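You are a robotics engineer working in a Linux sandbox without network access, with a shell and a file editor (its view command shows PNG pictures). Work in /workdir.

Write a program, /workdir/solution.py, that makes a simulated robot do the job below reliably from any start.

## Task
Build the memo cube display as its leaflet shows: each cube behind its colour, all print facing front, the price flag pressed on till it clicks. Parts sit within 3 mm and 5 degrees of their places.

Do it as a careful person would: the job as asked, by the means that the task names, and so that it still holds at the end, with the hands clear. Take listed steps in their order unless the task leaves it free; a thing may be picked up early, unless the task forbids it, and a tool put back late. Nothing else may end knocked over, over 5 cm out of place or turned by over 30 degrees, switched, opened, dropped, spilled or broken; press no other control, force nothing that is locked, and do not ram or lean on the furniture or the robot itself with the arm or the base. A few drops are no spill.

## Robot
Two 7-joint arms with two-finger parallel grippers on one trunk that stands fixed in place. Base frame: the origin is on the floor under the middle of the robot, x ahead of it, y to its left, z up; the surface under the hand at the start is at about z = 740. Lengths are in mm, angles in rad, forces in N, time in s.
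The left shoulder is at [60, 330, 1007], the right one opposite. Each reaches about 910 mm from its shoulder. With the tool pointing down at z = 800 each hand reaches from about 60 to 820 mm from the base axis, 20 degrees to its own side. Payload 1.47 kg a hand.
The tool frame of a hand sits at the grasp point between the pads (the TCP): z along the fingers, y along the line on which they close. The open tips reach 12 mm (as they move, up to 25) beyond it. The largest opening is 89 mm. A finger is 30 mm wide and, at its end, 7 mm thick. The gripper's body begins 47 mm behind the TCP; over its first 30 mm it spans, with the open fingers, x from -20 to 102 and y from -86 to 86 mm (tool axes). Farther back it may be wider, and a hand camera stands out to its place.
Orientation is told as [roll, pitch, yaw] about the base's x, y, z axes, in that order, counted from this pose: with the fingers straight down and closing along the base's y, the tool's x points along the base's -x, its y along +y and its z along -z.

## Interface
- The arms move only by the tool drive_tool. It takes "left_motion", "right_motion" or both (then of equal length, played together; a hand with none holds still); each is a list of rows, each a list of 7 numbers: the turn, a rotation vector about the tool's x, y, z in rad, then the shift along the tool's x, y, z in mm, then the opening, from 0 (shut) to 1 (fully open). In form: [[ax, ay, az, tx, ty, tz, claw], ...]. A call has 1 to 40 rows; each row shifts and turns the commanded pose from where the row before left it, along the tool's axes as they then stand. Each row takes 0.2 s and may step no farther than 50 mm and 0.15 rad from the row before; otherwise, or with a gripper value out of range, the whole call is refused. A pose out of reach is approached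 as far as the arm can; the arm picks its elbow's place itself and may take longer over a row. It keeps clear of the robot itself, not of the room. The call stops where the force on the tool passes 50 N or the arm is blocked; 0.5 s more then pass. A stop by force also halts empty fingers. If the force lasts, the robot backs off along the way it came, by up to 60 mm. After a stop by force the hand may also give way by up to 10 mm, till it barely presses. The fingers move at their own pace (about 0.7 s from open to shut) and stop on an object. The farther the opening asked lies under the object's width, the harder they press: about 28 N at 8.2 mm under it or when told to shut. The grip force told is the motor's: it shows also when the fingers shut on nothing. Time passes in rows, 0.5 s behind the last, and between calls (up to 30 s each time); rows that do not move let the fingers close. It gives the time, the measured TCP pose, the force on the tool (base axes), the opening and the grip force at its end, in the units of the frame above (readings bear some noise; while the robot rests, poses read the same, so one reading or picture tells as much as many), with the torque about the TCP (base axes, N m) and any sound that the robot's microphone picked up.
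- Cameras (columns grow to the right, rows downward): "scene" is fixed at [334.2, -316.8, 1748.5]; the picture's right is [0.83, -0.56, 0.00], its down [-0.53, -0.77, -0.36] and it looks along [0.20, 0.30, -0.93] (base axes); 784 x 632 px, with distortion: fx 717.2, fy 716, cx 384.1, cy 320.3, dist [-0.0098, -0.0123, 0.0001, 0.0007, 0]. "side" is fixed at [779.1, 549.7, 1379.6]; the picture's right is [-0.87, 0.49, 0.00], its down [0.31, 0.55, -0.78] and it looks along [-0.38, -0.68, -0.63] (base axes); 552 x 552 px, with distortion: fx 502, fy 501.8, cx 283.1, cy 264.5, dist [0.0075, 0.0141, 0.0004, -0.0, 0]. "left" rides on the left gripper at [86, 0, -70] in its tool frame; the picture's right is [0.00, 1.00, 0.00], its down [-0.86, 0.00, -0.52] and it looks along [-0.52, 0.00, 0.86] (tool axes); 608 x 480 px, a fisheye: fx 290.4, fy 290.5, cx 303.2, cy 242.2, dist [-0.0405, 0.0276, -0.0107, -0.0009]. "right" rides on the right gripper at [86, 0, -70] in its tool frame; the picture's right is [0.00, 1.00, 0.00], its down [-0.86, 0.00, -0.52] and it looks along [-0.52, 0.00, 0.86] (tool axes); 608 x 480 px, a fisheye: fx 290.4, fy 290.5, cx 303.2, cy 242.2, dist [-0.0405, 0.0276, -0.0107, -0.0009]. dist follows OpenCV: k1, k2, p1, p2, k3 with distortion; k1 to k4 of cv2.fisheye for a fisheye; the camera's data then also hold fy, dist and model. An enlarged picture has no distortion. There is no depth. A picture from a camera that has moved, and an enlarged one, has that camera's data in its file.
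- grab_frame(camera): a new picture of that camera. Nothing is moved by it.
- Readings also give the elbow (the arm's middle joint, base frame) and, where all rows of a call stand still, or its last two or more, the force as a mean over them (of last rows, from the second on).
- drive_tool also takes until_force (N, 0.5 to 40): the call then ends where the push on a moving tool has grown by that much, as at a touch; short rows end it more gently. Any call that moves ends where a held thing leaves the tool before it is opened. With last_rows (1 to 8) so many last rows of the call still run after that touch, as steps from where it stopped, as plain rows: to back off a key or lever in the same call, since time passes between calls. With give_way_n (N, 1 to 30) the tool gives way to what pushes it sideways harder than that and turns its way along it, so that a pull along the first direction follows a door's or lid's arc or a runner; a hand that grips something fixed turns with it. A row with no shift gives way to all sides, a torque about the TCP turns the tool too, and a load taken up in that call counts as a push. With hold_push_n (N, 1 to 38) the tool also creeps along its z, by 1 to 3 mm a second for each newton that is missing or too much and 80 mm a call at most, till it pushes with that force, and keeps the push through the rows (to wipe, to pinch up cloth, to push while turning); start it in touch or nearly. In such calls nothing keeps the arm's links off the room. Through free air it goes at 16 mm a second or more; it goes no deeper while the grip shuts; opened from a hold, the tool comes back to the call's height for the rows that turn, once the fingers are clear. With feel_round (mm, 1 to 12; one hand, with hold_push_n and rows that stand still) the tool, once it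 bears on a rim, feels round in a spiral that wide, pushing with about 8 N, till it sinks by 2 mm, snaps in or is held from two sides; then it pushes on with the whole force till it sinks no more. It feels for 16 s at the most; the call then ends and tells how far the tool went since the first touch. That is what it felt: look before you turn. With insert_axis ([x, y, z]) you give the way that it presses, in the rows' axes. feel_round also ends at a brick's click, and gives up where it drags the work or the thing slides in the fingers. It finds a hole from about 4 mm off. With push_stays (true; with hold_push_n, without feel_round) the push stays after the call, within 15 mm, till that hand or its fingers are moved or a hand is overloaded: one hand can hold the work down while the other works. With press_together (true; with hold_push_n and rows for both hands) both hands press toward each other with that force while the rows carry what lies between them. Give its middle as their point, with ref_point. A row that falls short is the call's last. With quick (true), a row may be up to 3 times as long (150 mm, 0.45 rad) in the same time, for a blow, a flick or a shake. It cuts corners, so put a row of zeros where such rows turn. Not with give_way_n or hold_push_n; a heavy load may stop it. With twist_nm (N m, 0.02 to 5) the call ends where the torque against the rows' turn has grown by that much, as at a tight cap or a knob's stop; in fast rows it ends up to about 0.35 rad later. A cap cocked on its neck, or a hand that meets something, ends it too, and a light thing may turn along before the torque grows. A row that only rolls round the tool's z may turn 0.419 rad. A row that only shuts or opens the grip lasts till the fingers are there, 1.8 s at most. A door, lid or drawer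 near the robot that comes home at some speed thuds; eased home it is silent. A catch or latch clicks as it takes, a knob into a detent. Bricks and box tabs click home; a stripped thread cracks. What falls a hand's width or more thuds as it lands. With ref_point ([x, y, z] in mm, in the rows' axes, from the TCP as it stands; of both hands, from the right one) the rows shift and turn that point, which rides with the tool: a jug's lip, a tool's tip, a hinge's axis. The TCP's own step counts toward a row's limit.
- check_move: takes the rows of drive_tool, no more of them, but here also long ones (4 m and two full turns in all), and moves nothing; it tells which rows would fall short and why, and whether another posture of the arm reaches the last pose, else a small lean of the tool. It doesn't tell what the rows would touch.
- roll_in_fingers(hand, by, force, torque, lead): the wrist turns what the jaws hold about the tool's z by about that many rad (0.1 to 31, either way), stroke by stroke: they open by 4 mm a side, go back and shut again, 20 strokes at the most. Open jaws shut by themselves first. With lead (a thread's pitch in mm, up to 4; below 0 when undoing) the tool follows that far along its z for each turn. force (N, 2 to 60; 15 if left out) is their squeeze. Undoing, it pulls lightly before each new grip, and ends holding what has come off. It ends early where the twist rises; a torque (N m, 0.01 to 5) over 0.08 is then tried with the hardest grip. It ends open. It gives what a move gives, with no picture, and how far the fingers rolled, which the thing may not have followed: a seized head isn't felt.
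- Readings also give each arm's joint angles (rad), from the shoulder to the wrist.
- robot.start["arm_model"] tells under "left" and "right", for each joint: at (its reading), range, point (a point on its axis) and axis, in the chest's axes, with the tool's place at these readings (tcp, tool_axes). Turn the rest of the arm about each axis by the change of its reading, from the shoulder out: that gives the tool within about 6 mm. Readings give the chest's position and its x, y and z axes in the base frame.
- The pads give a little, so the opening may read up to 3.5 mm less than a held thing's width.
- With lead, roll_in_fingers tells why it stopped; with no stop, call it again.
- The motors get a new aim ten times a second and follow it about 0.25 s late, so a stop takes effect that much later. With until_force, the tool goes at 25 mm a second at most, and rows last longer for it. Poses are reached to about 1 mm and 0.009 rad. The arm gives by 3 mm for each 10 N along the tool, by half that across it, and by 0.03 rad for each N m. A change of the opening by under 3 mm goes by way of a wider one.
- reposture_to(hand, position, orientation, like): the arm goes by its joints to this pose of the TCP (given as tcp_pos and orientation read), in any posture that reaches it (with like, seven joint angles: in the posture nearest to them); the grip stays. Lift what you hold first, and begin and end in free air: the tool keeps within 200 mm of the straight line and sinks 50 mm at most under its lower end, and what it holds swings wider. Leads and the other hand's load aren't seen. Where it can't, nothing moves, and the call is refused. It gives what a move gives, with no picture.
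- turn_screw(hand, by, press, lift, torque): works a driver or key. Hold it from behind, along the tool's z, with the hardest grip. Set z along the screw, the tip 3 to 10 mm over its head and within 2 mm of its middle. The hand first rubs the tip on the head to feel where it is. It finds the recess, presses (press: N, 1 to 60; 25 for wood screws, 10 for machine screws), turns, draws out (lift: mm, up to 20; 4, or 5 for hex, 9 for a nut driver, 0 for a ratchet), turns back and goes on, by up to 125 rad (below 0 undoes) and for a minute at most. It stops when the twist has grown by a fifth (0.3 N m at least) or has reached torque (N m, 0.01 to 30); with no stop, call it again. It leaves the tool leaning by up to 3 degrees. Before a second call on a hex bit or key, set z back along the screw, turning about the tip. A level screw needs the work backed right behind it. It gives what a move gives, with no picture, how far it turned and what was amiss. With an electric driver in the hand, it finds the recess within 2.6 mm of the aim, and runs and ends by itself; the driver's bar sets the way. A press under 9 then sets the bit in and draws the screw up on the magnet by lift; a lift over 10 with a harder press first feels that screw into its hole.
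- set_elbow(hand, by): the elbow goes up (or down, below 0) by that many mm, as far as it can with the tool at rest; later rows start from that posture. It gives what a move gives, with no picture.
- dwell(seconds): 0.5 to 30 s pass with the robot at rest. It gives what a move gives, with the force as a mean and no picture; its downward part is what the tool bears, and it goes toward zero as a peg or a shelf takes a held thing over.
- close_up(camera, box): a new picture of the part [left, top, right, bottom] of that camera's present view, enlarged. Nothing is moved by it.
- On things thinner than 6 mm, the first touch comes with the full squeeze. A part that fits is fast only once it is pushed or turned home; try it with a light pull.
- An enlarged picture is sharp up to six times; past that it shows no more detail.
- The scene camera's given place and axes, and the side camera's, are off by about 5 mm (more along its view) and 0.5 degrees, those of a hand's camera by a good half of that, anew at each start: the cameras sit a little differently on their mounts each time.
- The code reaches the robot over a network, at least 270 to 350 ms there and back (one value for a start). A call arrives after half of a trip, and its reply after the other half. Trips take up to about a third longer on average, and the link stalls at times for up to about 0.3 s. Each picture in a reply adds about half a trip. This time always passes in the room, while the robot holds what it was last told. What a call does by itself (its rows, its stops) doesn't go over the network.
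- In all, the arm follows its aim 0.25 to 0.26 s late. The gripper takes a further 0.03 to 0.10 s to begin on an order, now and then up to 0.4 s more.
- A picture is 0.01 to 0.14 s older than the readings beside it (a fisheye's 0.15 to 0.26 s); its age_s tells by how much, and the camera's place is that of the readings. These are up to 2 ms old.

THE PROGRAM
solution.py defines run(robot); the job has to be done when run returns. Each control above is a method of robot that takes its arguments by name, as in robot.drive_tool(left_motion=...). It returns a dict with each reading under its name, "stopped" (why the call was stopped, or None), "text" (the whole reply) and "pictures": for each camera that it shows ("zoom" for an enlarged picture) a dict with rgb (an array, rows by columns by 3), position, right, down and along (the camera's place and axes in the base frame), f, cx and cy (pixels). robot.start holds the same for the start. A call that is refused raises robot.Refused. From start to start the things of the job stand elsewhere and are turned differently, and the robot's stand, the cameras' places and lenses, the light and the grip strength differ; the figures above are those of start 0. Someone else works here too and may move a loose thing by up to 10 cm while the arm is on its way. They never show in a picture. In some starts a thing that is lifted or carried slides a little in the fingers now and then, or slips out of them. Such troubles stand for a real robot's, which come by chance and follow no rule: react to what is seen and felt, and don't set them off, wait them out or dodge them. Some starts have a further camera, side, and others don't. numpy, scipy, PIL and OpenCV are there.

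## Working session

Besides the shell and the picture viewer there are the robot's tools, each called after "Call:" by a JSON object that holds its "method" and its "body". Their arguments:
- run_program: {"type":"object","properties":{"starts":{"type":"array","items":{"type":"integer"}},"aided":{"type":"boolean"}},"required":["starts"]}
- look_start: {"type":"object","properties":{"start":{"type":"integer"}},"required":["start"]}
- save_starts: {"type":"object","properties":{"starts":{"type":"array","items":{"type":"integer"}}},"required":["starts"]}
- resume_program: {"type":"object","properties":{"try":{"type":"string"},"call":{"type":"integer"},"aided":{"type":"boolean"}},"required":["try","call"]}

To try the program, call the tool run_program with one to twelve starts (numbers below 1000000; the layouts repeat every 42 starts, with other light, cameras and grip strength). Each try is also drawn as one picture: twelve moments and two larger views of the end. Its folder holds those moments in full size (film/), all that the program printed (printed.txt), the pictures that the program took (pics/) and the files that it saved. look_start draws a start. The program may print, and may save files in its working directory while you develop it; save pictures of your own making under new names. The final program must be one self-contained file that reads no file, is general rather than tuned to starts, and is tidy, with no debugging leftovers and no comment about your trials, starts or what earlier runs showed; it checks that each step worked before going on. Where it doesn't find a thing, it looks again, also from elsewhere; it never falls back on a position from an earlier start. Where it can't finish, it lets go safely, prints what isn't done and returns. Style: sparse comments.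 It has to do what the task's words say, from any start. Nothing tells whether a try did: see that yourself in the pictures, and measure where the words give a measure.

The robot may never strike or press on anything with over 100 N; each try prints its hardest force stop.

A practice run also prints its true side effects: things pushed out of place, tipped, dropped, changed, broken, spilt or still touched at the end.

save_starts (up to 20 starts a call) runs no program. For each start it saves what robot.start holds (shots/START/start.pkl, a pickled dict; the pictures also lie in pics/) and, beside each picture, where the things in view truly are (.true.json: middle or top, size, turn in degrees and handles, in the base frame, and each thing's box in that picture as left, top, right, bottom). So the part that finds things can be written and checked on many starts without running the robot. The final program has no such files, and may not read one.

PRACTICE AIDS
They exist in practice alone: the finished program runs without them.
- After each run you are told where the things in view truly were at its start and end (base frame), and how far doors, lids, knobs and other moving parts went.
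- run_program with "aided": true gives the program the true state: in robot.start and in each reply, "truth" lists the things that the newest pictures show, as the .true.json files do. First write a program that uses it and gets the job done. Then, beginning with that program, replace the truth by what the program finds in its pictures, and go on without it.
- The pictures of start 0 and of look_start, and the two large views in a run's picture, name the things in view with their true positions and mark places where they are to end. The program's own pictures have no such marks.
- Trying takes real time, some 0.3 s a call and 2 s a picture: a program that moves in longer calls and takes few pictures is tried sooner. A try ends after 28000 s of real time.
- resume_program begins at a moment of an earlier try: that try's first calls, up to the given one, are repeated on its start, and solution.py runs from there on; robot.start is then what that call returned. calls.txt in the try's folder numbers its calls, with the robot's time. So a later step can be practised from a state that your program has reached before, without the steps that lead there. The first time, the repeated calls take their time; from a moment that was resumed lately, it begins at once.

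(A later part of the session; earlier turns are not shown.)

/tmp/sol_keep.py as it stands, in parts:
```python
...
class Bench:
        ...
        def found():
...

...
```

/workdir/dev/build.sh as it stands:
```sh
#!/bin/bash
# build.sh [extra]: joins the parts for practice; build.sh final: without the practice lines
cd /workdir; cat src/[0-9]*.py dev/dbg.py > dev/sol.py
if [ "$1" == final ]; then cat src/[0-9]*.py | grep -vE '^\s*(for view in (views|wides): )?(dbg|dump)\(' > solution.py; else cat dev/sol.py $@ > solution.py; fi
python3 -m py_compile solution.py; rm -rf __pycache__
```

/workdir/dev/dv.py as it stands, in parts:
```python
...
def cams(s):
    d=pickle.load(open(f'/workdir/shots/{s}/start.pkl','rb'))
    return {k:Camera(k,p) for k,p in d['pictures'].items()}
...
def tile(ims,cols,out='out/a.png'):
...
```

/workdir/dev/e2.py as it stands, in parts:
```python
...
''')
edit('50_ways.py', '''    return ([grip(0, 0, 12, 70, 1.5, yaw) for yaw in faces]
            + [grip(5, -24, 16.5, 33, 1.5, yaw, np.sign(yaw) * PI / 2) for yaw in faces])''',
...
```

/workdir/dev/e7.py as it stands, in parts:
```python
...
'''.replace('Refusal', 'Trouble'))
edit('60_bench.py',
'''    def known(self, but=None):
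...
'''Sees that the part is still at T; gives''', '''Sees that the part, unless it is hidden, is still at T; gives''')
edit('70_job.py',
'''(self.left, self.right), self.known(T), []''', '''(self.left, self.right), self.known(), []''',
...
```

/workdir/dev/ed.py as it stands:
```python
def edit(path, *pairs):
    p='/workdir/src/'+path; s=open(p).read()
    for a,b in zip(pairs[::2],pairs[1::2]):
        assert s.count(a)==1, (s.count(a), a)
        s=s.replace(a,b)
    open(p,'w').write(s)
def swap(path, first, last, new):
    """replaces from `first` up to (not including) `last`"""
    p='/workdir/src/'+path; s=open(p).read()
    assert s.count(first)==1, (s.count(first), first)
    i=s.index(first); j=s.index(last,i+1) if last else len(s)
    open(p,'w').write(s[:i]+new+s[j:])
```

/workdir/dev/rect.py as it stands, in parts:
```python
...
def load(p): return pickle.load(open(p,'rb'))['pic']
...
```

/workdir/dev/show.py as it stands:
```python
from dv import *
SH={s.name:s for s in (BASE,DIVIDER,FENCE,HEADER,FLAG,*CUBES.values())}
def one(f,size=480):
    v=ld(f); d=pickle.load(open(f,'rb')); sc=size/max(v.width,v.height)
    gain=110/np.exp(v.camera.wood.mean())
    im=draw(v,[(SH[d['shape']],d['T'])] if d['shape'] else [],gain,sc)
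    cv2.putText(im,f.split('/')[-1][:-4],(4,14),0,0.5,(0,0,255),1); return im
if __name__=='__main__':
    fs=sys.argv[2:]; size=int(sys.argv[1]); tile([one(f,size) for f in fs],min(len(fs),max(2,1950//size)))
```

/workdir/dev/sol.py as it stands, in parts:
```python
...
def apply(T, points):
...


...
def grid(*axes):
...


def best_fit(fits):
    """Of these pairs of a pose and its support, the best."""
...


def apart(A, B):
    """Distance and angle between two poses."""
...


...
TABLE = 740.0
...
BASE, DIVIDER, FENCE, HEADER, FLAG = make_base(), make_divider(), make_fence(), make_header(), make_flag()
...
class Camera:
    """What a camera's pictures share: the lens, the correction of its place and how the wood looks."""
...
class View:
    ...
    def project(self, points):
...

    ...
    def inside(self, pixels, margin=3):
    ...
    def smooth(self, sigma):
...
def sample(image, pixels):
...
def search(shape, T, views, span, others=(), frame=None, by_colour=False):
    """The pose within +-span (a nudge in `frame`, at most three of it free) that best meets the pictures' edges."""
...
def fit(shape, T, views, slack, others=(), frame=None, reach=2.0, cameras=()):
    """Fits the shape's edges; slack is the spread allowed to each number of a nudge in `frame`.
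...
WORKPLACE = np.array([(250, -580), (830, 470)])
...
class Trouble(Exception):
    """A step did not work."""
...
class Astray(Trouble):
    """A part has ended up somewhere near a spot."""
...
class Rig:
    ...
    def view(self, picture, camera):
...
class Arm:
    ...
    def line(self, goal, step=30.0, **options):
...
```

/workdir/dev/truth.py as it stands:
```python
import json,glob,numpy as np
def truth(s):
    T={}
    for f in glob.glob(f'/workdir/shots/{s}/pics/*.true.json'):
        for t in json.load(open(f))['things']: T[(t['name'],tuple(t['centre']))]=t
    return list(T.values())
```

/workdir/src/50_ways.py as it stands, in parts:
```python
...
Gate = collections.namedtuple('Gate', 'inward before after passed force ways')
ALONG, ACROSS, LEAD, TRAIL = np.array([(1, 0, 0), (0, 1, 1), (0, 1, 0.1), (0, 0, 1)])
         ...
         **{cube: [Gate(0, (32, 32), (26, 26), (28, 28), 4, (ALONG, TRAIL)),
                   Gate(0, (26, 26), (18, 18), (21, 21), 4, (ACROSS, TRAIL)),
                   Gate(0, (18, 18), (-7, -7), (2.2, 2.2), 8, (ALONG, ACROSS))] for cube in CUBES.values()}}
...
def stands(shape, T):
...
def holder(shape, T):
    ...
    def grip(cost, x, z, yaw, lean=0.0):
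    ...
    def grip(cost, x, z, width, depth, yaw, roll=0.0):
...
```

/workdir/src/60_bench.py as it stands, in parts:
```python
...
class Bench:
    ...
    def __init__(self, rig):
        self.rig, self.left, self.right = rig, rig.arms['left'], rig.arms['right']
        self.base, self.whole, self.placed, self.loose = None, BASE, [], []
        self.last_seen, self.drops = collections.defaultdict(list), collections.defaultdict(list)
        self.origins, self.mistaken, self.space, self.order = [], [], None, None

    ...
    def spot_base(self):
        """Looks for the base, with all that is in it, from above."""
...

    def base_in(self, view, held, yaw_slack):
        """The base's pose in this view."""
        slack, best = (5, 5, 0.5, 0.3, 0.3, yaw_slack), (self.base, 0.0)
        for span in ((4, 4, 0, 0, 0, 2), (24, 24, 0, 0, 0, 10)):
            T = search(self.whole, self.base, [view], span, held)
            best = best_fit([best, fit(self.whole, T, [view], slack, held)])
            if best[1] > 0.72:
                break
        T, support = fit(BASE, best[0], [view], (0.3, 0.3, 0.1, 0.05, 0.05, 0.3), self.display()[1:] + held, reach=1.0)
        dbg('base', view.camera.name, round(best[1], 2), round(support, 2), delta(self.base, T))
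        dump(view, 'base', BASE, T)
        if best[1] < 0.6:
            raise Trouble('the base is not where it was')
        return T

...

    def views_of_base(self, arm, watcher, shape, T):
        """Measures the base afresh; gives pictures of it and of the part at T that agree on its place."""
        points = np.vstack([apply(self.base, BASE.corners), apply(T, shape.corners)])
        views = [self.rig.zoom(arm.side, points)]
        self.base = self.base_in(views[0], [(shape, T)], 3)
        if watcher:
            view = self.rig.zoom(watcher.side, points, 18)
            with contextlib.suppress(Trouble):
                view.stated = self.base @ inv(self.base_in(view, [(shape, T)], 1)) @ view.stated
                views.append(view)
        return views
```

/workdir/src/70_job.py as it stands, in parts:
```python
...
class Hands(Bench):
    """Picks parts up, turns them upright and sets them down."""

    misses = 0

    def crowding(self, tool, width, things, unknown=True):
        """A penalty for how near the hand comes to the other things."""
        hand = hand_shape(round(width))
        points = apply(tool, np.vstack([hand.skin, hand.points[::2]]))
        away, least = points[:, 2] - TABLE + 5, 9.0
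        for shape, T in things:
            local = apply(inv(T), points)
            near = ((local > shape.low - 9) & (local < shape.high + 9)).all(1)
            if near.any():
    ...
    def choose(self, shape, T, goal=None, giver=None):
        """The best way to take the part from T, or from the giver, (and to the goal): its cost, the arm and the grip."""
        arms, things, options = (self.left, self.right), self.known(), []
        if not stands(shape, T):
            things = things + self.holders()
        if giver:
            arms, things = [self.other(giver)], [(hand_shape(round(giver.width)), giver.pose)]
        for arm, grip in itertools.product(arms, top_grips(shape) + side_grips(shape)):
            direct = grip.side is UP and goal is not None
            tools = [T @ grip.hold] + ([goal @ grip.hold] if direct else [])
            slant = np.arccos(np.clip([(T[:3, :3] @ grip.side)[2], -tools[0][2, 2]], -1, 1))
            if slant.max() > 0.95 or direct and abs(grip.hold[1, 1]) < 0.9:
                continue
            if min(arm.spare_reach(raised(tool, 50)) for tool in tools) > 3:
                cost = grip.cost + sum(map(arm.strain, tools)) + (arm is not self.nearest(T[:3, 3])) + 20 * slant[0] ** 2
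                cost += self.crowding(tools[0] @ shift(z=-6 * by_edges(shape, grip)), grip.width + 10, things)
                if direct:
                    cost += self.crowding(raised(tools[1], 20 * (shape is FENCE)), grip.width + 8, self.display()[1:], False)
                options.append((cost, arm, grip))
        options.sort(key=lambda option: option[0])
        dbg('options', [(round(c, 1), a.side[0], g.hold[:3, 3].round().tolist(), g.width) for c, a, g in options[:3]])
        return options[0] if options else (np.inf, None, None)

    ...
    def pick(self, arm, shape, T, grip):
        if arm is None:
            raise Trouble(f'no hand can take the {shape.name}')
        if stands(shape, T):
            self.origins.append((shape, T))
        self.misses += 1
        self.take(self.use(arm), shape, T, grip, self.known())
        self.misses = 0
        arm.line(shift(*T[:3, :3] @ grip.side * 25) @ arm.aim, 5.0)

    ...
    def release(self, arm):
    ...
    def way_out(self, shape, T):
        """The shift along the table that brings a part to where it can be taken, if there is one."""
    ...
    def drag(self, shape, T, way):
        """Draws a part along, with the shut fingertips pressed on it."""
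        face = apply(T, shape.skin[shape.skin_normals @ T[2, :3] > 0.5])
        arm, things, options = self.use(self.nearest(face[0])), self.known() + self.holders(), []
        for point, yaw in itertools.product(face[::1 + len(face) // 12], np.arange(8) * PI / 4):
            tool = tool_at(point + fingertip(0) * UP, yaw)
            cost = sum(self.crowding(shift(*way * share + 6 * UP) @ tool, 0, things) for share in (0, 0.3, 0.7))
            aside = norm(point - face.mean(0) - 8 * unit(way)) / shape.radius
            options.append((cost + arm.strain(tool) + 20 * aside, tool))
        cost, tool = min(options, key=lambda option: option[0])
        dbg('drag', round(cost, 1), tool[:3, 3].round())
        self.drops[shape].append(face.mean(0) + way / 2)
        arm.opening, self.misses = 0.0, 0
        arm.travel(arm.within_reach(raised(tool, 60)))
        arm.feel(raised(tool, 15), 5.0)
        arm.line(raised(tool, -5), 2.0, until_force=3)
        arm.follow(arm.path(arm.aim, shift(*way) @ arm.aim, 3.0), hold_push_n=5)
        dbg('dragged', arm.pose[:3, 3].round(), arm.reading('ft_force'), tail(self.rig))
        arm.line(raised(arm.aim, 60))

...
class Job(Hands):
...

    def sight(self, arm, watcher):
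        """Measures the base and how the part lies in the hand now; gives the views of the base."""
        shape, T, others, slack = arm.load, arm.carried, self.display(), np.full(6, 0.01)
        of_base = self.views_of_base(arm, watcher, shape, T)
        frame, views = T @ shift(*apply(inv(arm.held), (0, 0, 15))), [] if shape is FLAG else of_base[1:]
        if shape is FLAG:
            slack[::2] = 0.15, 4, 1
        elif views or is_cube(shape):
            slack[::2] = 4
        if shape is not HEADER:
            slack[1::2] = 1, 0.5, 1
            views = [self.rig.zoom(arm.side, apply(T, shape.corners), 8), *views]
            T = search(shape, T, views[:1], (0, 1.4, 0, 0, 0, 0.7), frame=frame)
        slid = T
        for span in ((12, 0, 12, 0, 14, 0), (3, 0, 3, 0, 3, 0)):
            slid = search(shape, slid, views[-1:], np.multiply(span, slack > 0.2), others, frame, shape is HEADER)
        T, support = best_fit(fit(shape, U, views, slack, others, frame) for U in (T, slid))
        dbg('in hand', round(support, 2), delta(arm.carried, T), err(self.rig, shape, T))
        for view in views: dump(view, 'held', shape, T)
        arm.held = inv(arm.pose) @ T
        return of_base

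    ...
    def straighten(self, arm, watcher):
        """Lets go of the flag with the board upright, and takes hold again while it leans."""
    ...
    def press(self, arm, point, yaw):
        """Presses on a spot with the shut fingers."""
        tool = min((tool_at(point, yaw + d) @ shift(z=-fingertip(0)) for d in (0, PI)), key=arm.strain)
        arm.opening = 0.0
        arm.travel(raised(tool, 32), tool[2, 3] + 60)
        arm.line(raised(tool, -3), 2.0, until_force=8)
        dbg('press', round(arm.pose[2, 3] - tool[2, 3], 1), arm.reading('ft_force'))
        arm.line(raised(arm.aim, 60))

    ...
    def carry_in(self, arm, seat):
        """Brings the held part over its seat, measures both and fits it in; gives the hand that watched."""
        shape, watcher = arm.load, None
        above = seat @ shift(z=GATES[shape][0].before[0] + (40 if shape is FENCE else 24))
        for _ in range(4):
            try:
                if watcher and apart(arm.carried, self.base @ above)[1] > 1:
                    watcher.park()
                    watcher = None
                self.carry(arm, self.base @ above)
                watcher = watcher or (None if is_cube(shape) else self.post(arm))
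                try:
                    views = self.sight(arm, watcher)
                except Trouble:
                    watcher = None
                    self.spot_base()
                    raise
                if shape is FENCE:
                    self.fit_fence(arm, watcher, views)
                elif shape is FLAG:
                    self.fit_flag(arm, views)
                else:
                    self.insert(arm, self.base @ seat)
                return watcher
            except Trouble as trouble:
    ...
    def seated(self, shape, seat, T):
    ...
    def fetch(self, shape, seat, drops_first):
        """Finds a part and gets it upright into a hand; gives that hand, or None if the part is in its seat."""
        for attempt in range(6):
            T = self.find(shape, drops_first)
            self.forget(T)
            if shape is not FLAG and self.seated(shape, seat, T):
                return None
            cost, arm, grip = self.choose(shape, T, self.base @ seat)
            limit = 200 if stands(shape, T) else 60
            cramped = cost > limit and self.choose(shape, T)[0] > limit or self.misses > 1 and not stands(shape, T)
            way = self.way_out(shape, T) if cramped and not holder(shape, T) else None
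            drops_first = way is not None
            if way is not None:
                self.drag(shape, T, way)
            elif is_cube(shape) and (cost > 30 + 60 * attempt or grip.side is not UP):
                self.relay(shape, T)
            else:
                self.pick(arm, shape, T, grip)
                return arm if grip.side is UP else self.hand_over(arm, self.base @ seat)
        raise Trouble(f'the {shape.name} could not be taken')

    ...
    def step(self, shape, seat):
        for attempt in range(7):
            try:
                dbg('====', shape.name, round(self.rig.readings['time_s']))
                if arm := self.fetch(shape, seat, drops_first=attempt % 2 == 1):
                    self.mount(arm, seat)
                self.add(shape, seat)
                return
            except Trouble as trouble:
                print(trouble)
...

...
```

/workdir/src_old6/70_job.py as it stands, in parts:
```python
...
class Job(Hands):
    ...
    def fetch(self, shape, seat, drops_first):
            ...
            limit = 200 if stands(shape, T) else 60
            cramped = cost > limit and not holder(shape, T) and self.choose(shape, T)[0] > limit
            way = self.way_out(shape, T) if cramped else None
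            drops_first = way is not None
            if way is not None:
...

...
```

View /workdir/out/a.png

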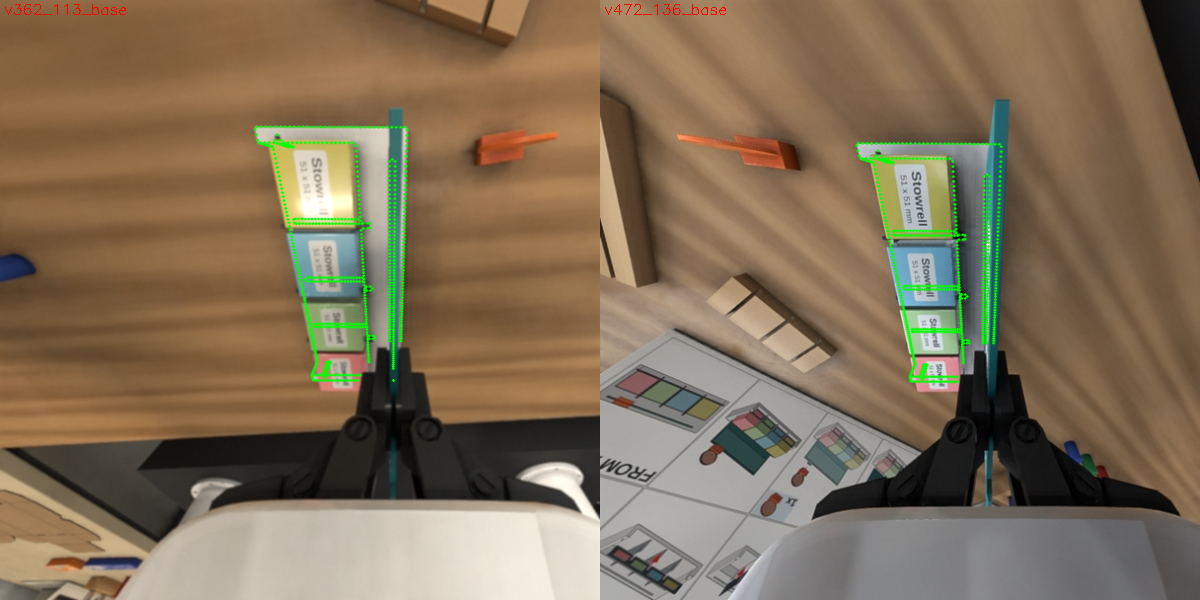

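```bash
cd /workdir/dev && cat > e8.py <<'E'
from ed import *
edit('50_ways.py', "Gate(0, (26, 26), (18, 18), (21, 21), 4, (ACROSS, TRAIL))", "Gate(0, (26, 26), (18, 18), (21, 21), 4, (ACROSS, ALONG))")
edit('60_bench.py',
"self.origins, self.mistaken, self.space, self.order = [], [], None, None", "self.origins, self.mistaken, self.missed, self.space, self.order = [], [], [], None, None",
'''    def base_in(self, view, held, yaw_slack):
        """The base's pose in this view."""''', '''    def base_in(self, view, held, yaw_slack, needed):
        """The base's pose in this view, if that share of its edges is found."""''',
'''        for span in ((4, 4, 0, 0, 0, 2), (24, 24, 0, 0, 0, 10)):
            T = search(self.whole, self.base, [view], span, held)
            best = best_fit([best, fit(self.whole, T, [view], slack, held)])
''', '''        for span, doubt in (((4, 4, 0, 0, 0, 2), 0), ((24, 24, 0, 0, 0, 10), 0.06)):
            T, support = fit(self.whole, search(self.whole, self.base, [view], span, held), [view], slack, held)
            best = best_fit([best, (T, support - doubt)])
''',
"if best[1] < 0.6:", "if best[1] < needed:",
"def views_of_base(self, arm, watcher, shape, T):", "def views_of_base(self, arm, watcher, shape, T, needed=0.4):",
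"self.base_in(views[0], [(shape, T)], 3)", "self.base_in(views[0], [(shape, T)], 3, needed)",
"self.base_in(view, [(shape, T)], 1))", "self.base_in(view, [(shape, T)], 1, 0.5))")
edit('70_job.py',
'''
    misses = 0
''', '',
'''                if direct:
                    cost += self''', '''                gaps = [apart(tools[0], tool) for tool in self.missed]
                cost += sum(35 * np.exp(-(angle / 0.5) ** 2) for distance, angle in gaps if distance < 40)
                if direct:
                    cost += self''',
"        self.misses += 1\n", "        self.missed.append(T @ grip.hold)\n",
"        self.misses = 0\n", "        self.missed.clear()\n",
"arm.opening, self.misses = 0.0, 0", "arm.opening = 0.0",
'''            cramped = cost > limit and self.choose(shape, T)[0] > limit or self.misses > 1 and not stands(shape, T)
            way = self.way_out(shape, T) if cramped and not holder(shape, T) else None
''', '''            cramped = cost > limit and not holder(shape, T) and self.choose(shape, T)[0] > limit
            way = self.way_out(shape, T) if cramped else None
''',
"def sight(self, arm, watcher):", "def sight(self, arm, watcher, needed=0.4):",
"of_base = self.views_of_base(arm, watcher, shape, T)", "of_base = self.views_of_base(arm, watcher, shape, T, needed)",
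"shape, watcher = arm.load, None\n", "shape, watcher, needed = arm.load, None, 0.6\n",
'''                    views = self.sight(arm, watcher)
                except Trouble:
                    watcher = None
                    self.spot_base()
''', '''                    views = self.sight(arm, watcher, needed)
                except Trouble:
                    watcher = None
                    self.spot_base()
                    needed = 0.4
''')
E
python3 e8.py && cd .. && dev/build.sh && grep -n "def mount" -A22 src/70_job.py; grep -h -E "placed" runs/02[04]*/log.txt | awk '{print int($3*20)/20}' | sort -n | uniq -c;  grep -h -E "in hand" runs/02[04]*/log.txt | awk '{print int($4*20)/20}' | sort -n | uniq -c; grep -h -E "\] check" runs/02[04]*/log.txt | awk '{print int($3*20)/20}' | sort -n | uniq -c; grep -h -E "\] inspect" runs/02[04]*/log.txt | sed 's/.* \([0-9.]*\) err.*/\1/' | awk '{print int($1*20)/20}' | sort -n | uniq -c
```

```text
417:    def mount(self, arm, seat):
418-        """Fits the held part into its seat and sees that it sits there."""
419-        shape = arm.load
420-        watcher = self.carry_in(arm, seat)
421-        if shape is FLAG:
422-            self.straighten(arm, watcher)
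423-            return
424-        self.release(arm)
425-        if shape is FENCE:
426-            self.press(arm, apply(self.base @ seat, (BAYS[1], 0, 24)), yaw_of(self.base))
427-        views = self.views_of_base(arm, watcher, shape, self.base @ seat)
428-        tries = self.base @ seat, search(shape, self.base @ seat, views, (0, 0, 8, 4, 4, 0), self.display())
429-        T, support = best_fit(fit(shape, U, views, (1, 1, 3, 3, 3, 1), self.display()) for U in tries)
430-        dbg('placed', round(support, 2), delta(self.base @ seat, T), err(self.rig, shape, T))
431-        for view in views: dump(view, 'after', shape, T)
432-        if support < 0.5 or not self.seated(shape, seat, T):
433-            raise Astray(f'the {shape.name} does not sit right', apply(T, shape.middle))
434-
435-    def read_fence(self):
436-        """Looks at the mounted fence from the front for the order of its colours."""
437-        T = self.base @ SEATS[FENCE]
438-        for aside, arm in itertools.product((0, 0.5, -0.5), (self.left, self.right)):
439-            tool = arm.watching(T[:3, 3], yaw_of(T) + PI / 2 + aside, 1.0, 280)
      1 0.55
      2 0.6
      8 0.65
      8 0.7
     27 0.75
     38 0.8
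     64 0.85
     48 0.9
     28 0.95
      1 1
      5 0.5
      4 0.55
     15 0.6
     13 0.65
     18 0.7
     37 0.75
     31 0.8
     24 0.85
     29 0.9
     64 0.95
     32 1
      1 0.05
      2 0.1
      2 0.15
      1 0.55
      2 0.6
      3 0.65
      7 0.7
     12 0.75
     30 0.8
     86 0.85
     92 0.9
    216 0.95
     67 1
      1 0.55
      5 0.6
      9 0.65
     16 0.7
     27 0.75
     36 0.8
     77 0.85
     64 0.9
     22 0.95
```

```bash
cd /workdir/dev && cat > e9.py <<'E'
from ed import *
edit('70_job.py',
'''        self.release(arm)
        if shape is FENCE:
            self.press(''', '''        self.release(arm)
        self.drops[shape].append(apply(self.base @ seat, shape.middle))
        if shape is FENCE:
            self.press(''',
'''        if support < 0.5 or not self.seated(shape, seat, T):
            raise Astray(f'the {shape.name} does not sit right', apply(T, shape.middle))
''', '''        if support < 0.43 or not self.seated(shape, seat, T):
            raise Trouble(f'the {shape.name} does not sit right')
        self.drops[shape].pop()
''',
'''            self.straighten(arm, watcher)
            return
''', '''            try:
                self.straighten(arm, watcher)
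            except Trouble as trouble:
                print('the header board may lean:', trouble)
            return
''',
"drops_first=attempt % 2 == 1", "drops_first=attempt > 0")
E
python3 e9.py; sed -i 's/drops_first=attempt % 2 == 1/drops_first=attempt > 0/' drop.py; cd ..; dev/build.sh; for s in 79 64 85 86; do echo == $s; grep -B3 -A42 LOST runs/024_start$s/log.txt | grep -E "LOST|hunt|options|grip|shown|placed|TROUBLE|carry|inspect|drag|relay" | cut -c1-200; done
```

```text
== 79
[59] grip 3.0 17.9 [ 0.4 -0.2  0.1] [-0.86  0.85  1.62] [0.01 0.03 0.2 ]
[60] carry 815
[61] LOST divider [460. -51. 837.] 0.0 stopped in row 8 (right hand): the held thing left the tool; the commanded pose is now the measured one
[61] TROUBLE the divider slipped out of the fingers
[70] hunt divider 0.73 err [1.4, 0.2, 0.8] -124 tilt 90 90.0
[76] hunted 0.96 err [0.7, -0.1, 1.4] -122 tilt 90 90.0
[77] options [((5.0), 'r', [-24.0, 23.0, 17.0], 33), ((6.0), 'l', [-24.0, 23.0, 17.0], 33), ((6.0), 'l', [-24.0, 23.0, 17.0], 33)]
[86] grip 33.4 20.7 [ 0.8 -1.3  1.9] [-0.51  1.25 -0.02] [ 0.07 -0.08 -0.1 ]
[90] options [((13.1), 'l', [12.0, 0.0, 39.0], (3.0)), ((13.5), 'l', [12.0, 0.0, 39.0], (3.0)), ((14.3), 'l', [16.0, 0.0, 41.0], (3.0))]
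[96] shown 0.95 [ 0.37 -0.64 -0.32] [-0.81 -0.77  0.68] err [0.4, 0.3, 0.6] -0 tilt 1
[104] grip 3.2 18.0 [-0.1 -1.9  0.1] [ 0.27 -0.26 -0.22] [ 0.16 -0.35 -0.  ]
[110] carry 815
== 64
[58] grip 2.9 25.0 [-0.4 -0.6 -0.3] [ 0.26 -0.62  0.54] [-0.15  0.11  0.06]
[59] carry 818
[60] LOST divider [422. -10. 858.] 0.1 stopped in row 31 (right hand): the held thing left the tool; the commanded pose is now the measured one
[60] TROUBLE the divider slipped out of the fingers
[70] hunt divider 0.87 err [-1.2, -0.1, -3.0] -62 tilt 84 93.0
[76] hunted 0.79 err [-0.0, -0.6, 1.5] -63 tilt 84 84.0
[77] options [((108.2), 'r', [-24.0, -23.0, 17.0], 33), ((109.2), 'l', [-24.0, -23.0, 17.0], 33), ((112.3), 'r', [-0.0, -17.0, 12.0], 70)]
[77] options [((108.2), 'r', [-24.0, -23.0, 17.0], 33), ((109.2), 'l', [-24.0, -23.0, 17.0], 33), ((112.3), 'r', [-0.0, -17.0, 12.0], 70)]
[77] options [((91.5), 'r', [-0.0, -17.0, 12.0], 70), ((92.5), 'l', [-0.0, -17.0, 12.0], 70), ((94.7), 'r', [-24.0, -23.0, 17.0], 33)]
[77] options [((67.1), 'r', [-24.0, -23.0, 17.0], 33), ((68.1), 'l', [-24.0, -23.0, 17.0], 33), ((103.9), 'r', [-0.0, -17.0, 12.0], 70)]
[77] options [((6.4), 'r', [-24.0, -23.0, 17.0], 33), ((7.4), 'l', [-24.0, -23.0, 17.0], 33), ((84.5), 'r', [-24.0, -23.0, 17.0], 33)]
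[77] options [((91.6), 'r', [-0.0, -17.0, 12.0], 70), ((92.1), 'r', [-24.0, -23.0, 17.0], 33), ((92.6), 'l', [-0.0, -17.0, 12.0], 70)]
[77] options [((53.5), 'r', [-0.0, -17.0, 12.0], 70), ((54.5), 'l', [-0.0, -17.0, 12.0], 70), ((92.0), 'r', [-24.0, -23.0, 17.0], 33)]
[77] options [((6.3), 'r', [-24.0, -23.0, 17.0], 33), ((6.3), 'r', [-24.0, -23.0, 17.0], 33), ((7.3), 'l', [-24.0, -23.0, 17.0], 33)]
[77] options [((97.9), 'r', [-24.0, -23.0, 17.0], 33), ((98.9), 'l', [-24.0, -23.0, 17.0], 33), ((111.7), 'r', [-0.0, -17.0, 12.0], 70)]
[77] options [((58.0), 'r', [-0.0, -17.0, 12.0], 70), ((59.0), 'l', [-0.0, -17.0, 12.0], 70), ((88.5), 'r', [-24.0, -23.0, 17.0], 33)]
[77] options [((1.4), 'l', [-0.0, -17.0, 12.0], 70), ((2.4), 'r', [-0.0, -17.0, 12.0], 70), ((6.3), 'l', [-24.0, -23.0, 17.0], 33)]
[77] options [((6.5), 'r', [-24.0, -23.0, 17.0], 33), ((6.9), 'r', [-24.0, -23.0, 17.0], 33), ((7.5), 'l', [-24.0, -23.0, 17.0], 33)]
[77] options [((28.9), 'r', [-24.0, -23.0, 17.0], 33), ((29.9), 'l', [-24.0, -23.0, 17.0], 33), ((38.4), 'r', [-24.0, -23.0, 17.0], 33)]
[77] options [((6.3), 'r', [-24.0, -23.0, 17.0], 33), ((6.3), 'r', [-24.0, -23.0, 17.0], 33), ((7.3), 'l', [-24.0, -23.0, 17.0], 33)]
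[77] options [((51.9), 'r', [-0.0, -17.0, 12.0], 70), ((52.9), 'l', [-0.0, -17.0, 12.0], 70), ((73.5), 'r', [-24.0, -23.0, 17.0], 33)]
[77] options [((50.5), 'r', [-0.0, -17.0, 12.0], 70), ((51.5), 'l', [-0.0, -17.0, 12.0], 70), ((273.2), 'r', [-24.0, -23.0, 17.0], 33)]
[77] options [((195.9), 'r', [-0.0, -17.0, 12.0], 70), ((196.9), 'l', [-0.0, -17.0, 12.0], 70), ((304.1), 'r', [-24.0, -23.0, 17.0], 33)]
[77] options [((7.5), 'r', [-24.0, -23.0, 17.0], 33), ((7.6), 'r', [-24.0, -23.0, 17.0], 33), ((8.6), 'l', [-24.0, -23.0, 17.0], 33)]
[77] options [((84.1), 'r', [-0.0, -17.0, 12.0], 70), ((85.1), 'l', [-0.0, -17.0, 12.0], 70), ((96.6), 'r', [-24.0, -23.0, 17.0], 33)]
[77] options [((2.2), 'r', [-0.0, -17.0, 12.0], 70), ((3.2), 'l', [-0.0, -17.0, 12.0], 70), ((31.1), 'r', [-24.0, -23.0, 17.0], 33)]
[77] options [((1.5), 'r', [-0.0, -17.0, 12.0], 70), ((6.3), 'r', [-24.0, -23.0, 17.0], 33), ((6.7), 'r', [-24.0, -23.0, 17.0], 33)]
[77] options [((84.8), 'r', [-0.0, -17.0, 12.0], 70), ((85.8), 'l', [-0.0, -17.0, 12.0], 70), ((89.8), 'r', [-24.0, -23.0, 17.0], 33)]
[77] options [((41.4), 'r', [-24.0, -23.0, 17.0], 33), ((42.4), 'l', [-24.0, -23.0, 17.0], 33), ((53.9), 'r', [-0.0, -17.0, 12.0], 70)]
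[77] options [((8.3), 'r', [-24.0, -23.0, 17.0], 33), ((10.1), 'l', [-24.0, -23.0, 17.0], 33), ((77.3), 'r', [-24.0, -23.0, 17.0], 33)]
[77] drag 160.2 [472. -18. 777.]
[81] dragged [531. -77. 764.] [-3.   2.2  5.4] 
== 85
[131] grip 2.7 24.3 [ 0.3 -0.9  0.4] [ 0.41 -0.47 -0.72] [-0.08 -0.03  0.16]
[132] carry 818
[133] LOST divider [ 689. -151.  818.] 0.2 stopped in row 2 (right hand): the held thing left the tool; the commanded pose is now the measured one
[133] TROUBLE the divider slipped out of the fingers
[143] hunt divider 0.89 err [0.2, 0.5, 0.0] 0 tilt 4 1.0
[149] hunted 0.65 err [0.5, -0.4, 1.5] -0 tilt 4 1.0
[150] options [((2.2), 'r', [0.0, 0.0, 39.0], (3.0)), ((5.0), 'r', [4.0, -0.0, 41.0], (3.0)), ((7.8), 'r', [7.0, -0.0, 43.0], (3.0))]
[158] grip 2.7 24.6 [ 0.1 -0.3  0.5] [ 0.24 -0.79 -0.8 ] [ 0.07  0.   -0.14]
[159] carry 818
[178] placed 0.92 [-0.94  0.03  0.2 ] [ 0.53  0.12 -0.1 ] err [0.1, 0.9, 0.9] 0 tilt 0
[267] grip 51.0 27.7 [ 0.8 -0.2  1. ] [ 0.14 -0.56 -0.59] [0.3  0.06 0.08]
[268] carry 880
[269] LOST blue cube [581.  82. 934.] 38.5 stopped in row 7 (left hand): the held thing left the tool; the commanded pose is now the measured one
[269] TROUBLE the blue cube slipped out of the fingers
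[279] hunt blue cube 0.61 err [0.2, 0.5, 0.0] 1 tilt 0 88.0
[285] hunted 0.73 err [-0.3, -0.2, -0.2] 1 tilt 0 0.0
[286] options [((1.2), 'l', [0.0, 0.0, 51.0], (50.6)), ((2.8), 'l', [0.0, 0.0, 57.0], (50.6)), ((3.3), 'l', [3.0, -0.0, 52.0], (50.6))]
[294] grip 51.5 27.3 [-0.3 -0.1  0. ] [-0.39 -0.17  1.03] [0.11 0.   0.07]
[295] carry 880
[312] placed 0.87 [ 1.12 -0.11 -0.95] [ 0.27 -0.18  0.23] err [1.3, -0.3, -0.8] 1 tilt 0
[318] inspect green cube 0.91 err [-0.3, 0.1, 0.1] -0 tilt 0
[319] options [((0.6), 'l', [0.0, 0.0, 51.0], (50.6)), ((1.5), 'l', [0.0, 0.0, 57.0], (50.6)), ((2.8), 'l', [0.0, 0.0, 62.0], (50.6))]
== 86
[68] LOST divider [401. -48. 810.] 0.3 stopped in row 8 (right hand): the held thing left the tool; the commanded pose is now the measured one
[68] TROUBLE the divider slipped out of the fingers
[79] hunt divider 0.48 err [-0.2, 0.4, -4.9] -1 tilt 0 2.0
[85] hunted 0.95 err [0.2, -0.5, 0.7] -1 tilt 0 1.0
[92] inspect divider 0.84 err [-0.1, -0.7, 0.8] -1 tilt 1
[93] options [((2.1), 'r', [0.0, 0.0, 39.0], (3.0)), ((5.0), 'r', [4.0, -0.0, 41.0], (3.0)), ((5.3), 'r', [-4.0, 0.0, 41.0], (3.0))]
[103] grip 2.9 24.5 [-0.1  0.8 -0.3] [-0.02  0.34 -0.92] [-0.05  0.1   0.16]
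[104] carry 818
[318] grip 51.0 28.1 [0.3 0.3 0.2] [-0.16 -0.27 -1.27] [-0.23 -0.11  0.  ]
[319] carry 815
[320] LOST pink cube [415. -65. 867.] 38.0 stopped in row 8 (left hand): the held thing left the tool; the commanded pose is now the measured one
[320] TROUBLE the pink cube slipped out of the fingers
[330] hunt pink cube 0.89 err [0.4, -0.6, 1.9] 90 tilt 0 93.0
[338] hunted 0.74 err [-0.4, 0.5, -0.2] 0 tilt 0 0.0
[339] options [((0.6), 'l', [0.0, 0.0, 51.0], (50.6)), ((0.6), 'l', [0.0, 0.0, 51.0], (50.6)), ((1.5), 'l', [0.0, 0.0, 57.0], (50.6))]
[347] grip 51.4 27.5 [-0.1 -0.6  0.1] [-0.44 -0.43  0.87] [-0.23 -0.23  0.14]
[348] carry 815
[368] placed 0.82 [ 0.32  0.31 -0.25] [-0.49  0.55  0.16] err [-0.6, 0.0, -0.1] 0 tilt 0
```

```bash
cd /workdir && for f in runs/0[12][0-9]_start*/log.txt; do n=$(grep -c LOST $f); [ $n -gt 0 ] && echo "$(echo $f | cut -d/ -f2): $(grep LOST $f | sed -E 's/\[([0-9]+)\] LOST ([a-z ]+) \[.*stopped in row ([0-9]+).*/\2@\1r\3/; s/\[([0-9]+)\] LOST ([a-z ]+) \[.*/\2@\1/' | tr '\n' ';')"; done; for r in 017 018 019 020 021 022 024; do echo -n "$r: "; ls -d runs/${r}_* | sed 's/.*start//' | sort -n | tr '\n' ' '; echo; done
```

```text
014_start9: blue cube@263;
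015_start2: yellow cube@270r11;blue cube@333r10;
015_start25: divider@62r31;
015_start34: yellow cube@281;
015_start36: yellow cube@241r7;blue cube@301r7;blue cube@534;
019_start11: divider@135r7;
019_start6: green cube@332r11;
020_start18: yellow cube@212r10;
020_start6: header@350r7;
021_start27: fence@457r12;fence@488;
022_start2: fence@287r8;blue cube@426r8;blue cube@455r8;
022_start27: fence@235r9;blue cube@332;blue cube@389r7;
022_start33: fence@265r16;
022_start35: divider@132r13;header@545;
024_start64: divider@60r31;
024_start79: divider@61r8;
024_start85: divider@133r2;blue cube@269r7;
024_start86: divider@68r8;pink cube@320r8;
017: 0 1 2 5 7 22 31 38 
018: 2 
019: 4 6 8 10 11 12 14 15 23 24 37 40 
020: 4 6 8 15 16 17 18 20 21 24 26 40 
021: 0 3 27 28 30 32 
022: 0 1 2 3 27 30 33 35 39 41 
024: 53 55 64 65 73 76 78 79 80 82 85 86 
```

```bash
cd /workdir/dev && cat > t17.py <<'E'
from dv import *
ims=[]
for s in (0,1,2,3,34,35,38,40):
    d=pickle.load(open(f'/workdir/shots/{s}/start.pkl','rb')); p=d['pictures']['scene']; v=View(p,Camera('scene',p))
    g=grid(range(1100,-50,-3),range(700,-800,-3),[TABLE])[:,:,0]
    im=(sample(v.smooth(0.5),v.project(g))*v.inside(v.project(g))[...,None])[:,:,::-1].astype(np.uint8).copy()
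    f=lambda x,y:(int((700-y)/3),int((1100-x)/3))
    cv2.rectangle(im,f(*WORKPLACE[0]),f(*WORKPLACE[1]),(0,255,0),1); cv2.line(im,f(150,700),f(150,-800),(255,255,0),1)
    cv2.putText(im,str(s),(4,14),0,.5,(0,0,255),1); ims.append(im)
tile(ims,4,'/workdir/out/a.png')
E
python3 t17.py; cd ..; awk -F'[][]' '$2>=518 && $2<=552' runs/022_start35/log.txt | cut -c1-250
```

```text
[518] flips [(0.76), (0.76), (0.8), (0.88)]
[518] hunted 0.88 err [-0.2, -0.3, 0.1] -0 tilt 86 86.0
[519] options [((0.2), 'r', [65.0, -24.0, 132.0], 20), ((1.2), 'l', [65.0, -24.0, 132.0], 20)]
[520]   at r [627.  43. 896.] 2.68 [ 0.62  0.78 -0.1   1.12  0.16  1.21  2.6 ]
[521] check 0.97 [0.2  0.18 0.28] [-0.    0.   -0.05]
[523]   settle [ 0.34 -0.43 -0.67] [ 1.5 -2.1 -7.6]
[524]   settle [ 0.22 -0.23  0.53] [ 1.5 -2.2  0.4]
[526] check 0.99 [-0.1   0.09 -0.16] [-0.   -0.02 -0.06]
[527] grip 19.9 27.6 [ 0.6  0.7 -0.3] [0.03 0.82 1.32] [-0.06  0.14  0.03]
[529]   at r [ 450. -120. 1060.] 0.43 [ 0.53 -0.12 -0.04  1.91 -0.    1.35  0.49]
[530] through right [ 0.6   0.04 -0.37  2.37  1.75  1.43 -0.85] [ 120.9 -309.7 1299.2]
[531] through right [ 0.56  0.04 -0.33  2.37  1.75  1.43  0.72] [ 120.8 -310.9 1297.2]
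[531] options [((7.0), 'l', [-7.0, 0.0, 113.0], (3.0)), ((7.0), 'l', [-7.0, 0.0, 113.0], (3.0)), ((10.0), 'l', [-11.0, 0.0, 114.0], (3.0))]
[532]   elbow -260 [-3.04  0.71  2.62  2.23 -0.33  1.56 -2.24]
[533]   at l [ 377.  152. 1104.] -2.44 [-1.97  0.66  2.76  2.26 -0.47  1.31 -2.22]
[535]   elbow -89 [-2.15  0.62  2.88  2.26 -0.38  1.28 -2.31]
[536]   at l [ 377.   22. 1104.] -2.17 [-1.69  0.34  2.68  2.01 -0.42  1.28 -2.05]
[537] shown 0.84 [ 0.83  0.13 -1.62] [ 0.51 -0.18  0.08] err [0.8, -0.4, -2.3] 0 tilt 0
[538]   at l [ 377.   20. 1103.] -2.15 [-1.69  0.32  2.67  2.   -0.42  1.29 -2.05]
[539] check 0.75 [0.17 0.11 0.02] [-0.    0.04  0.01]
[541]   settle [ 1.65 -1.39 -1.2 ] [ 0.8  2.7 -4.2]
[542]   settle [-0.08 -0.34 -0.17] [ 0.9 -1.3  4.8]
[544]   at l [ 300.  520. 1080.] -2.49 [-2.42  1.07  2.39  2.18 -0.67  1.82 -1.83]
[545] LOST header [ 451. -210. 1060.] 8.0 
[545] TROUBLE the header slipped out of the fingers
[548]   at r [ 300. -520. 1080.] -2.61 [ 0.48 -0.89 -0.7   2.2  -0.52  1.68 -2.02]
[548] ==== header 1176
[549]   elbow 198 [-0.47 -0.58 -0.14  2.24 -0.07  1.48 -2.53]
[550]   at r [ 345. -132. 1000.] -2.38 [ 0.07 -0.44  0.43  2.32  0.23  1.3  -2.58]
[552]   at r [ 482.  -48. 1000.] -0.76 [-0.06  0.08  0.65  1.89 -0.01  1.14 -0.69]
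```

View /workdir/out/a.png

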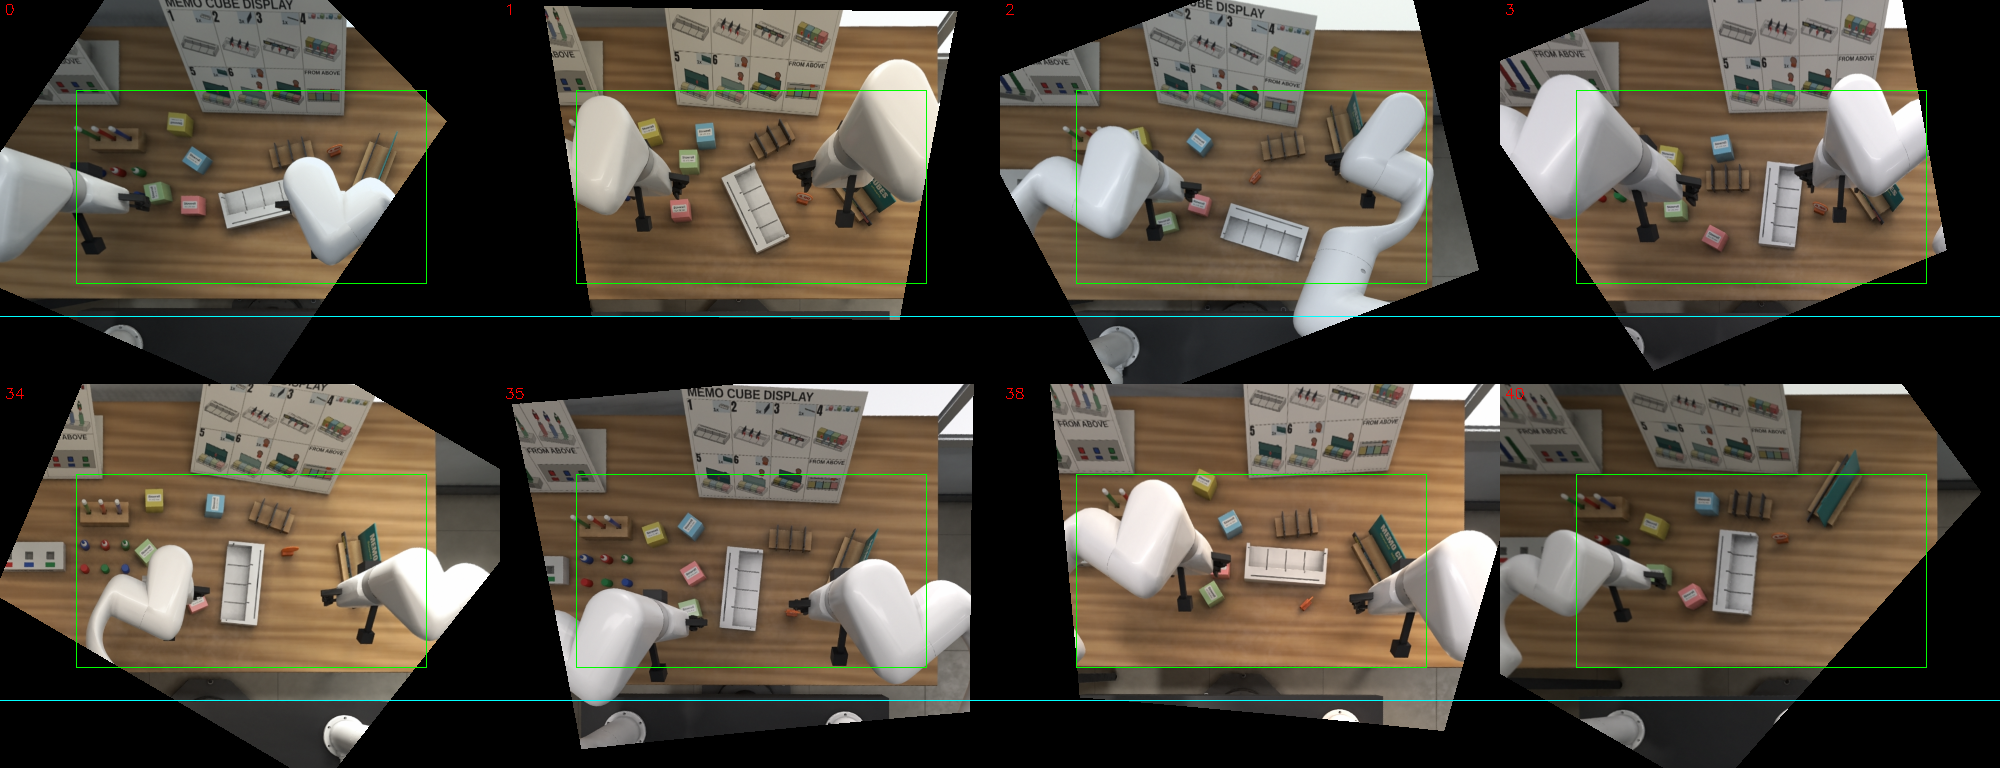

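```bash
cd /workdir && python3 dev/show.py 600 runs/022_start35/v537*.pkl runs/022_start35/v539*.pkl; sed -n '538,546p' runs/022_start35/calls.txt; grep -h -A1 "through" runs/02[124]*/log.txt | grep options | cut -c1-120 | sort | uniq | head -50
```

```text
538 1151.2 s drive_tool
539 1151.5 s close_up
540 1154.2 s drive_tool
541 1155.4 s drive_tool
542 1156.7 s drive_tool
543 1159.7 s drive_tool
544 1163.3 s drive_tool
545 1169.7 s drive_tool
546 1170.8 s drive_tool
[1107] options [((3.6), 'l', [0.0, 0.0, 45.0], (2.4)), ((3.7), 'l', [0.0, 0.0, 45.0], (2.4)), ((4.9), 'l', [4.0, -0.0, 4
[125] options [((1.0), 'l', [0.0, 0.0, 39.0], (3.0)), ((1.0), 'l', [0.0, 0.0, 39.0], (3.0)), ((4.0), 'l', [4.0, 0.0, 41.
[127] options [((1.0), 'l', [0.0, 0.0, 39.0], (3.0)), ((4.0), 'l', [-4.0, 0.0, 41.0], (3.0)), ((4.0), 'l', [4.0, -0.0, 4
[146] options [((1.0), 'l', [0.0, 0.0, 39.0], (3.0)), ((1.0), 'l', [0.0, 0.0, 39.0], (3.0)), ((4.0), 'l', [4.0, 0.0, 41.
[258] options [((1.0), 'l', [-28.0, 0.0, 39.0], (3.0)), ((1.0), 'l', [-28.0, 0.0, 39.0], (3.0)), ((1.0), 'l', [28.0, 0.0
[268] options [((1.0), 'l', [-28.0, 0.0, 39.0], (3.0)), ((1.0), 'l', [-28.0, 0.0, 39.0], (3.0)), ((1.0), 'l', [28.0, 0.0
[268] options [((1.0), 'l', [-28.0, 0.0, 39.0], (3.0)), ((1.0), 'l', [-28.0, 0.0, 39.0], (3.0)), ((5.0), 'l', [101.0, 0.
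[271] options [((0.0), 'r', [-28.0, 0.0, 39.0], (3.0)), ((0.0), 'r', [-28.0, 0.0, 39.0], (3.0)), ((0.0), 'r', [28.0, 0.0
[322] options [((1.0), 'l', [0.0, 0.0, 39.0], (3.0)), ((1.0), 'l', [0.0, 0.0, 39.0], (3.0)), ((4.0), 'l', [4.0, 0.0, 41.
[331] options [((1.0), 'l', [-28.0, 0.0, 39.0], (3.0)), ((1.0), 'l', [-28.0, 0.0, 39.0], (3.0)), ((5.0), 'l', [101.0, 0.
[410] options [((10.8), 'l', [-4.0, 0.0, 111.0], (3.0)), ((11.0), 'l', [-30.0, 0.0, 109.0], (3.0)), ((11.0), 'l', [-30.0
[418] options [((7.0), 'l', [-7.0, 0.0, 113.0], (3.0)), ((7.0), 'l', [-7.0, 0.0, 113.0], (3.0)), ((11.0), 'l', [-30.0, 0
[465] options [((7.0), 'l', [-7.0, 0.0, 113.0], (3.0)), ((7.0), 'l', [-7.0, 0.0, 113.0], (3.0)), ((11.0), 'l', [-30.0, 0
[475] options [((7.0), 'l', [-7.0, 0.0, 113.0], (3.0)), ((7.0), 'l', [-7.0, 0.0, 113.0], (3.0)), ((11.0), 'l', [-30.0, 0
[531] options [((7.0), 'l', [-7.0, 0.0, 113.0], (3.0)), ((7.0), 'l', [-7.0, 0.0, 113.0], (3.0)), ((10.0), 'l', [-11.0, 0
[533] options [((2.5), 'l', [0.0, 0.0, 45.0], (2.4)), ((2.5), 'l', [0.0, 0.0, 45.0], (2.4)), ((4.5), 'l', [-4.0, 0.0, 47
[541] options [((7.0), 'l', [-7.0, 0.0, 113.0], (3.0)), ((7.0), 'l', [-7.0, 0.0, 113.0], (3.0)), ((11.0), 'l', [-30.0, 0
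[547] options [((7.0), 'l', [-7.0, 0.0, 113.0], (3.0)), ((7.0), 'l', [-7.0, 0.0, 113.0], (3.0)), ((11.0), 'l', [-30.0, 0
[551] options [((7.0), 'l', [-7.0, 0.0, 113.0], (3.0)), ((11.0), 'l', [-30.0, 0.0, 109.0], (3.0)), ((12.6), 'l', [-7.0, 
[557] options [((4.4), 'l', [0.0, 0.0, 45.0], (2.4)), ((4.5), 'l', [0.0, 0.0, 45.0], (2.4)), ((5.2), 'l', [-4.0, 0.0, 47
[602] options [((6.0), 'r', [-7.0, 0.0, 113.0], (3.0)), ((6.0), 'r', [-7.0, 0.0, 113.0], (3.0)), ((10.0), 'r', [-30.0, 0
[630] options [((2.2), 'l', [0.0, 0.0, 45.0], (2.4)), ((2.2), 'l', [0.0, 0.0, 45.0], (2.4)), ((4.4), 'l', [-4.0, 0.0, 47
[684] options [((1.0), 'l', [0.0, 0.0, 39.0], (3.0)), ((1.0), 'l', [0.0, 0.0, 39.0], (3.0)), ((4.0), 'l', [4.0, 0.0, 41.
[696] options [((1.6), 'l', [0.0, 0.0, 45.0], (2.4)), ((4.2), 'l', [4.0, -0.0, 47.0], (2.4)), ((4.2), 'l', [-4.0, 0.0, 4
[799] options [((1.0), 'l', [28.0, 0.0, 39.0], (3.0)), ((1.0), 'l', [28.0, 0.0, 39.0], (3.0)), ((352.3), 'l', [-28.0, 0.
[809] options [((2.3), 'l', [0.0, 0.0, 45.0], (2.4)), ((2.7), 'l', [0.0, 0.0, 45.0], (2.4)), ((4.4), 'l', [4.0, -0.0, 47
[90] options [((11.7), 'r', [12.0, 0.0, 39.0], (3.0)), ((12.0), 'r', [12.0, 0.0, 39.0], (3.0)), ((13.1), 'r', [16.0, 0.0
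[90] options [((13.1), 'l', [12.0, 0.0, 39.0], (3.0)), ((13.5), 'l', [12.0, 0.0, 39.0], (3.0)), ((14.3), 'l', [16.0, 0.0
[92] options [((1.0), 'l', [0.0, 0.0, 39.0], (3.0)), ((1.0), 'l', [0.0, 0.0, 39.0], (3.0)), ((4.0), 'l', [4.0, 0.0, 41.0
```

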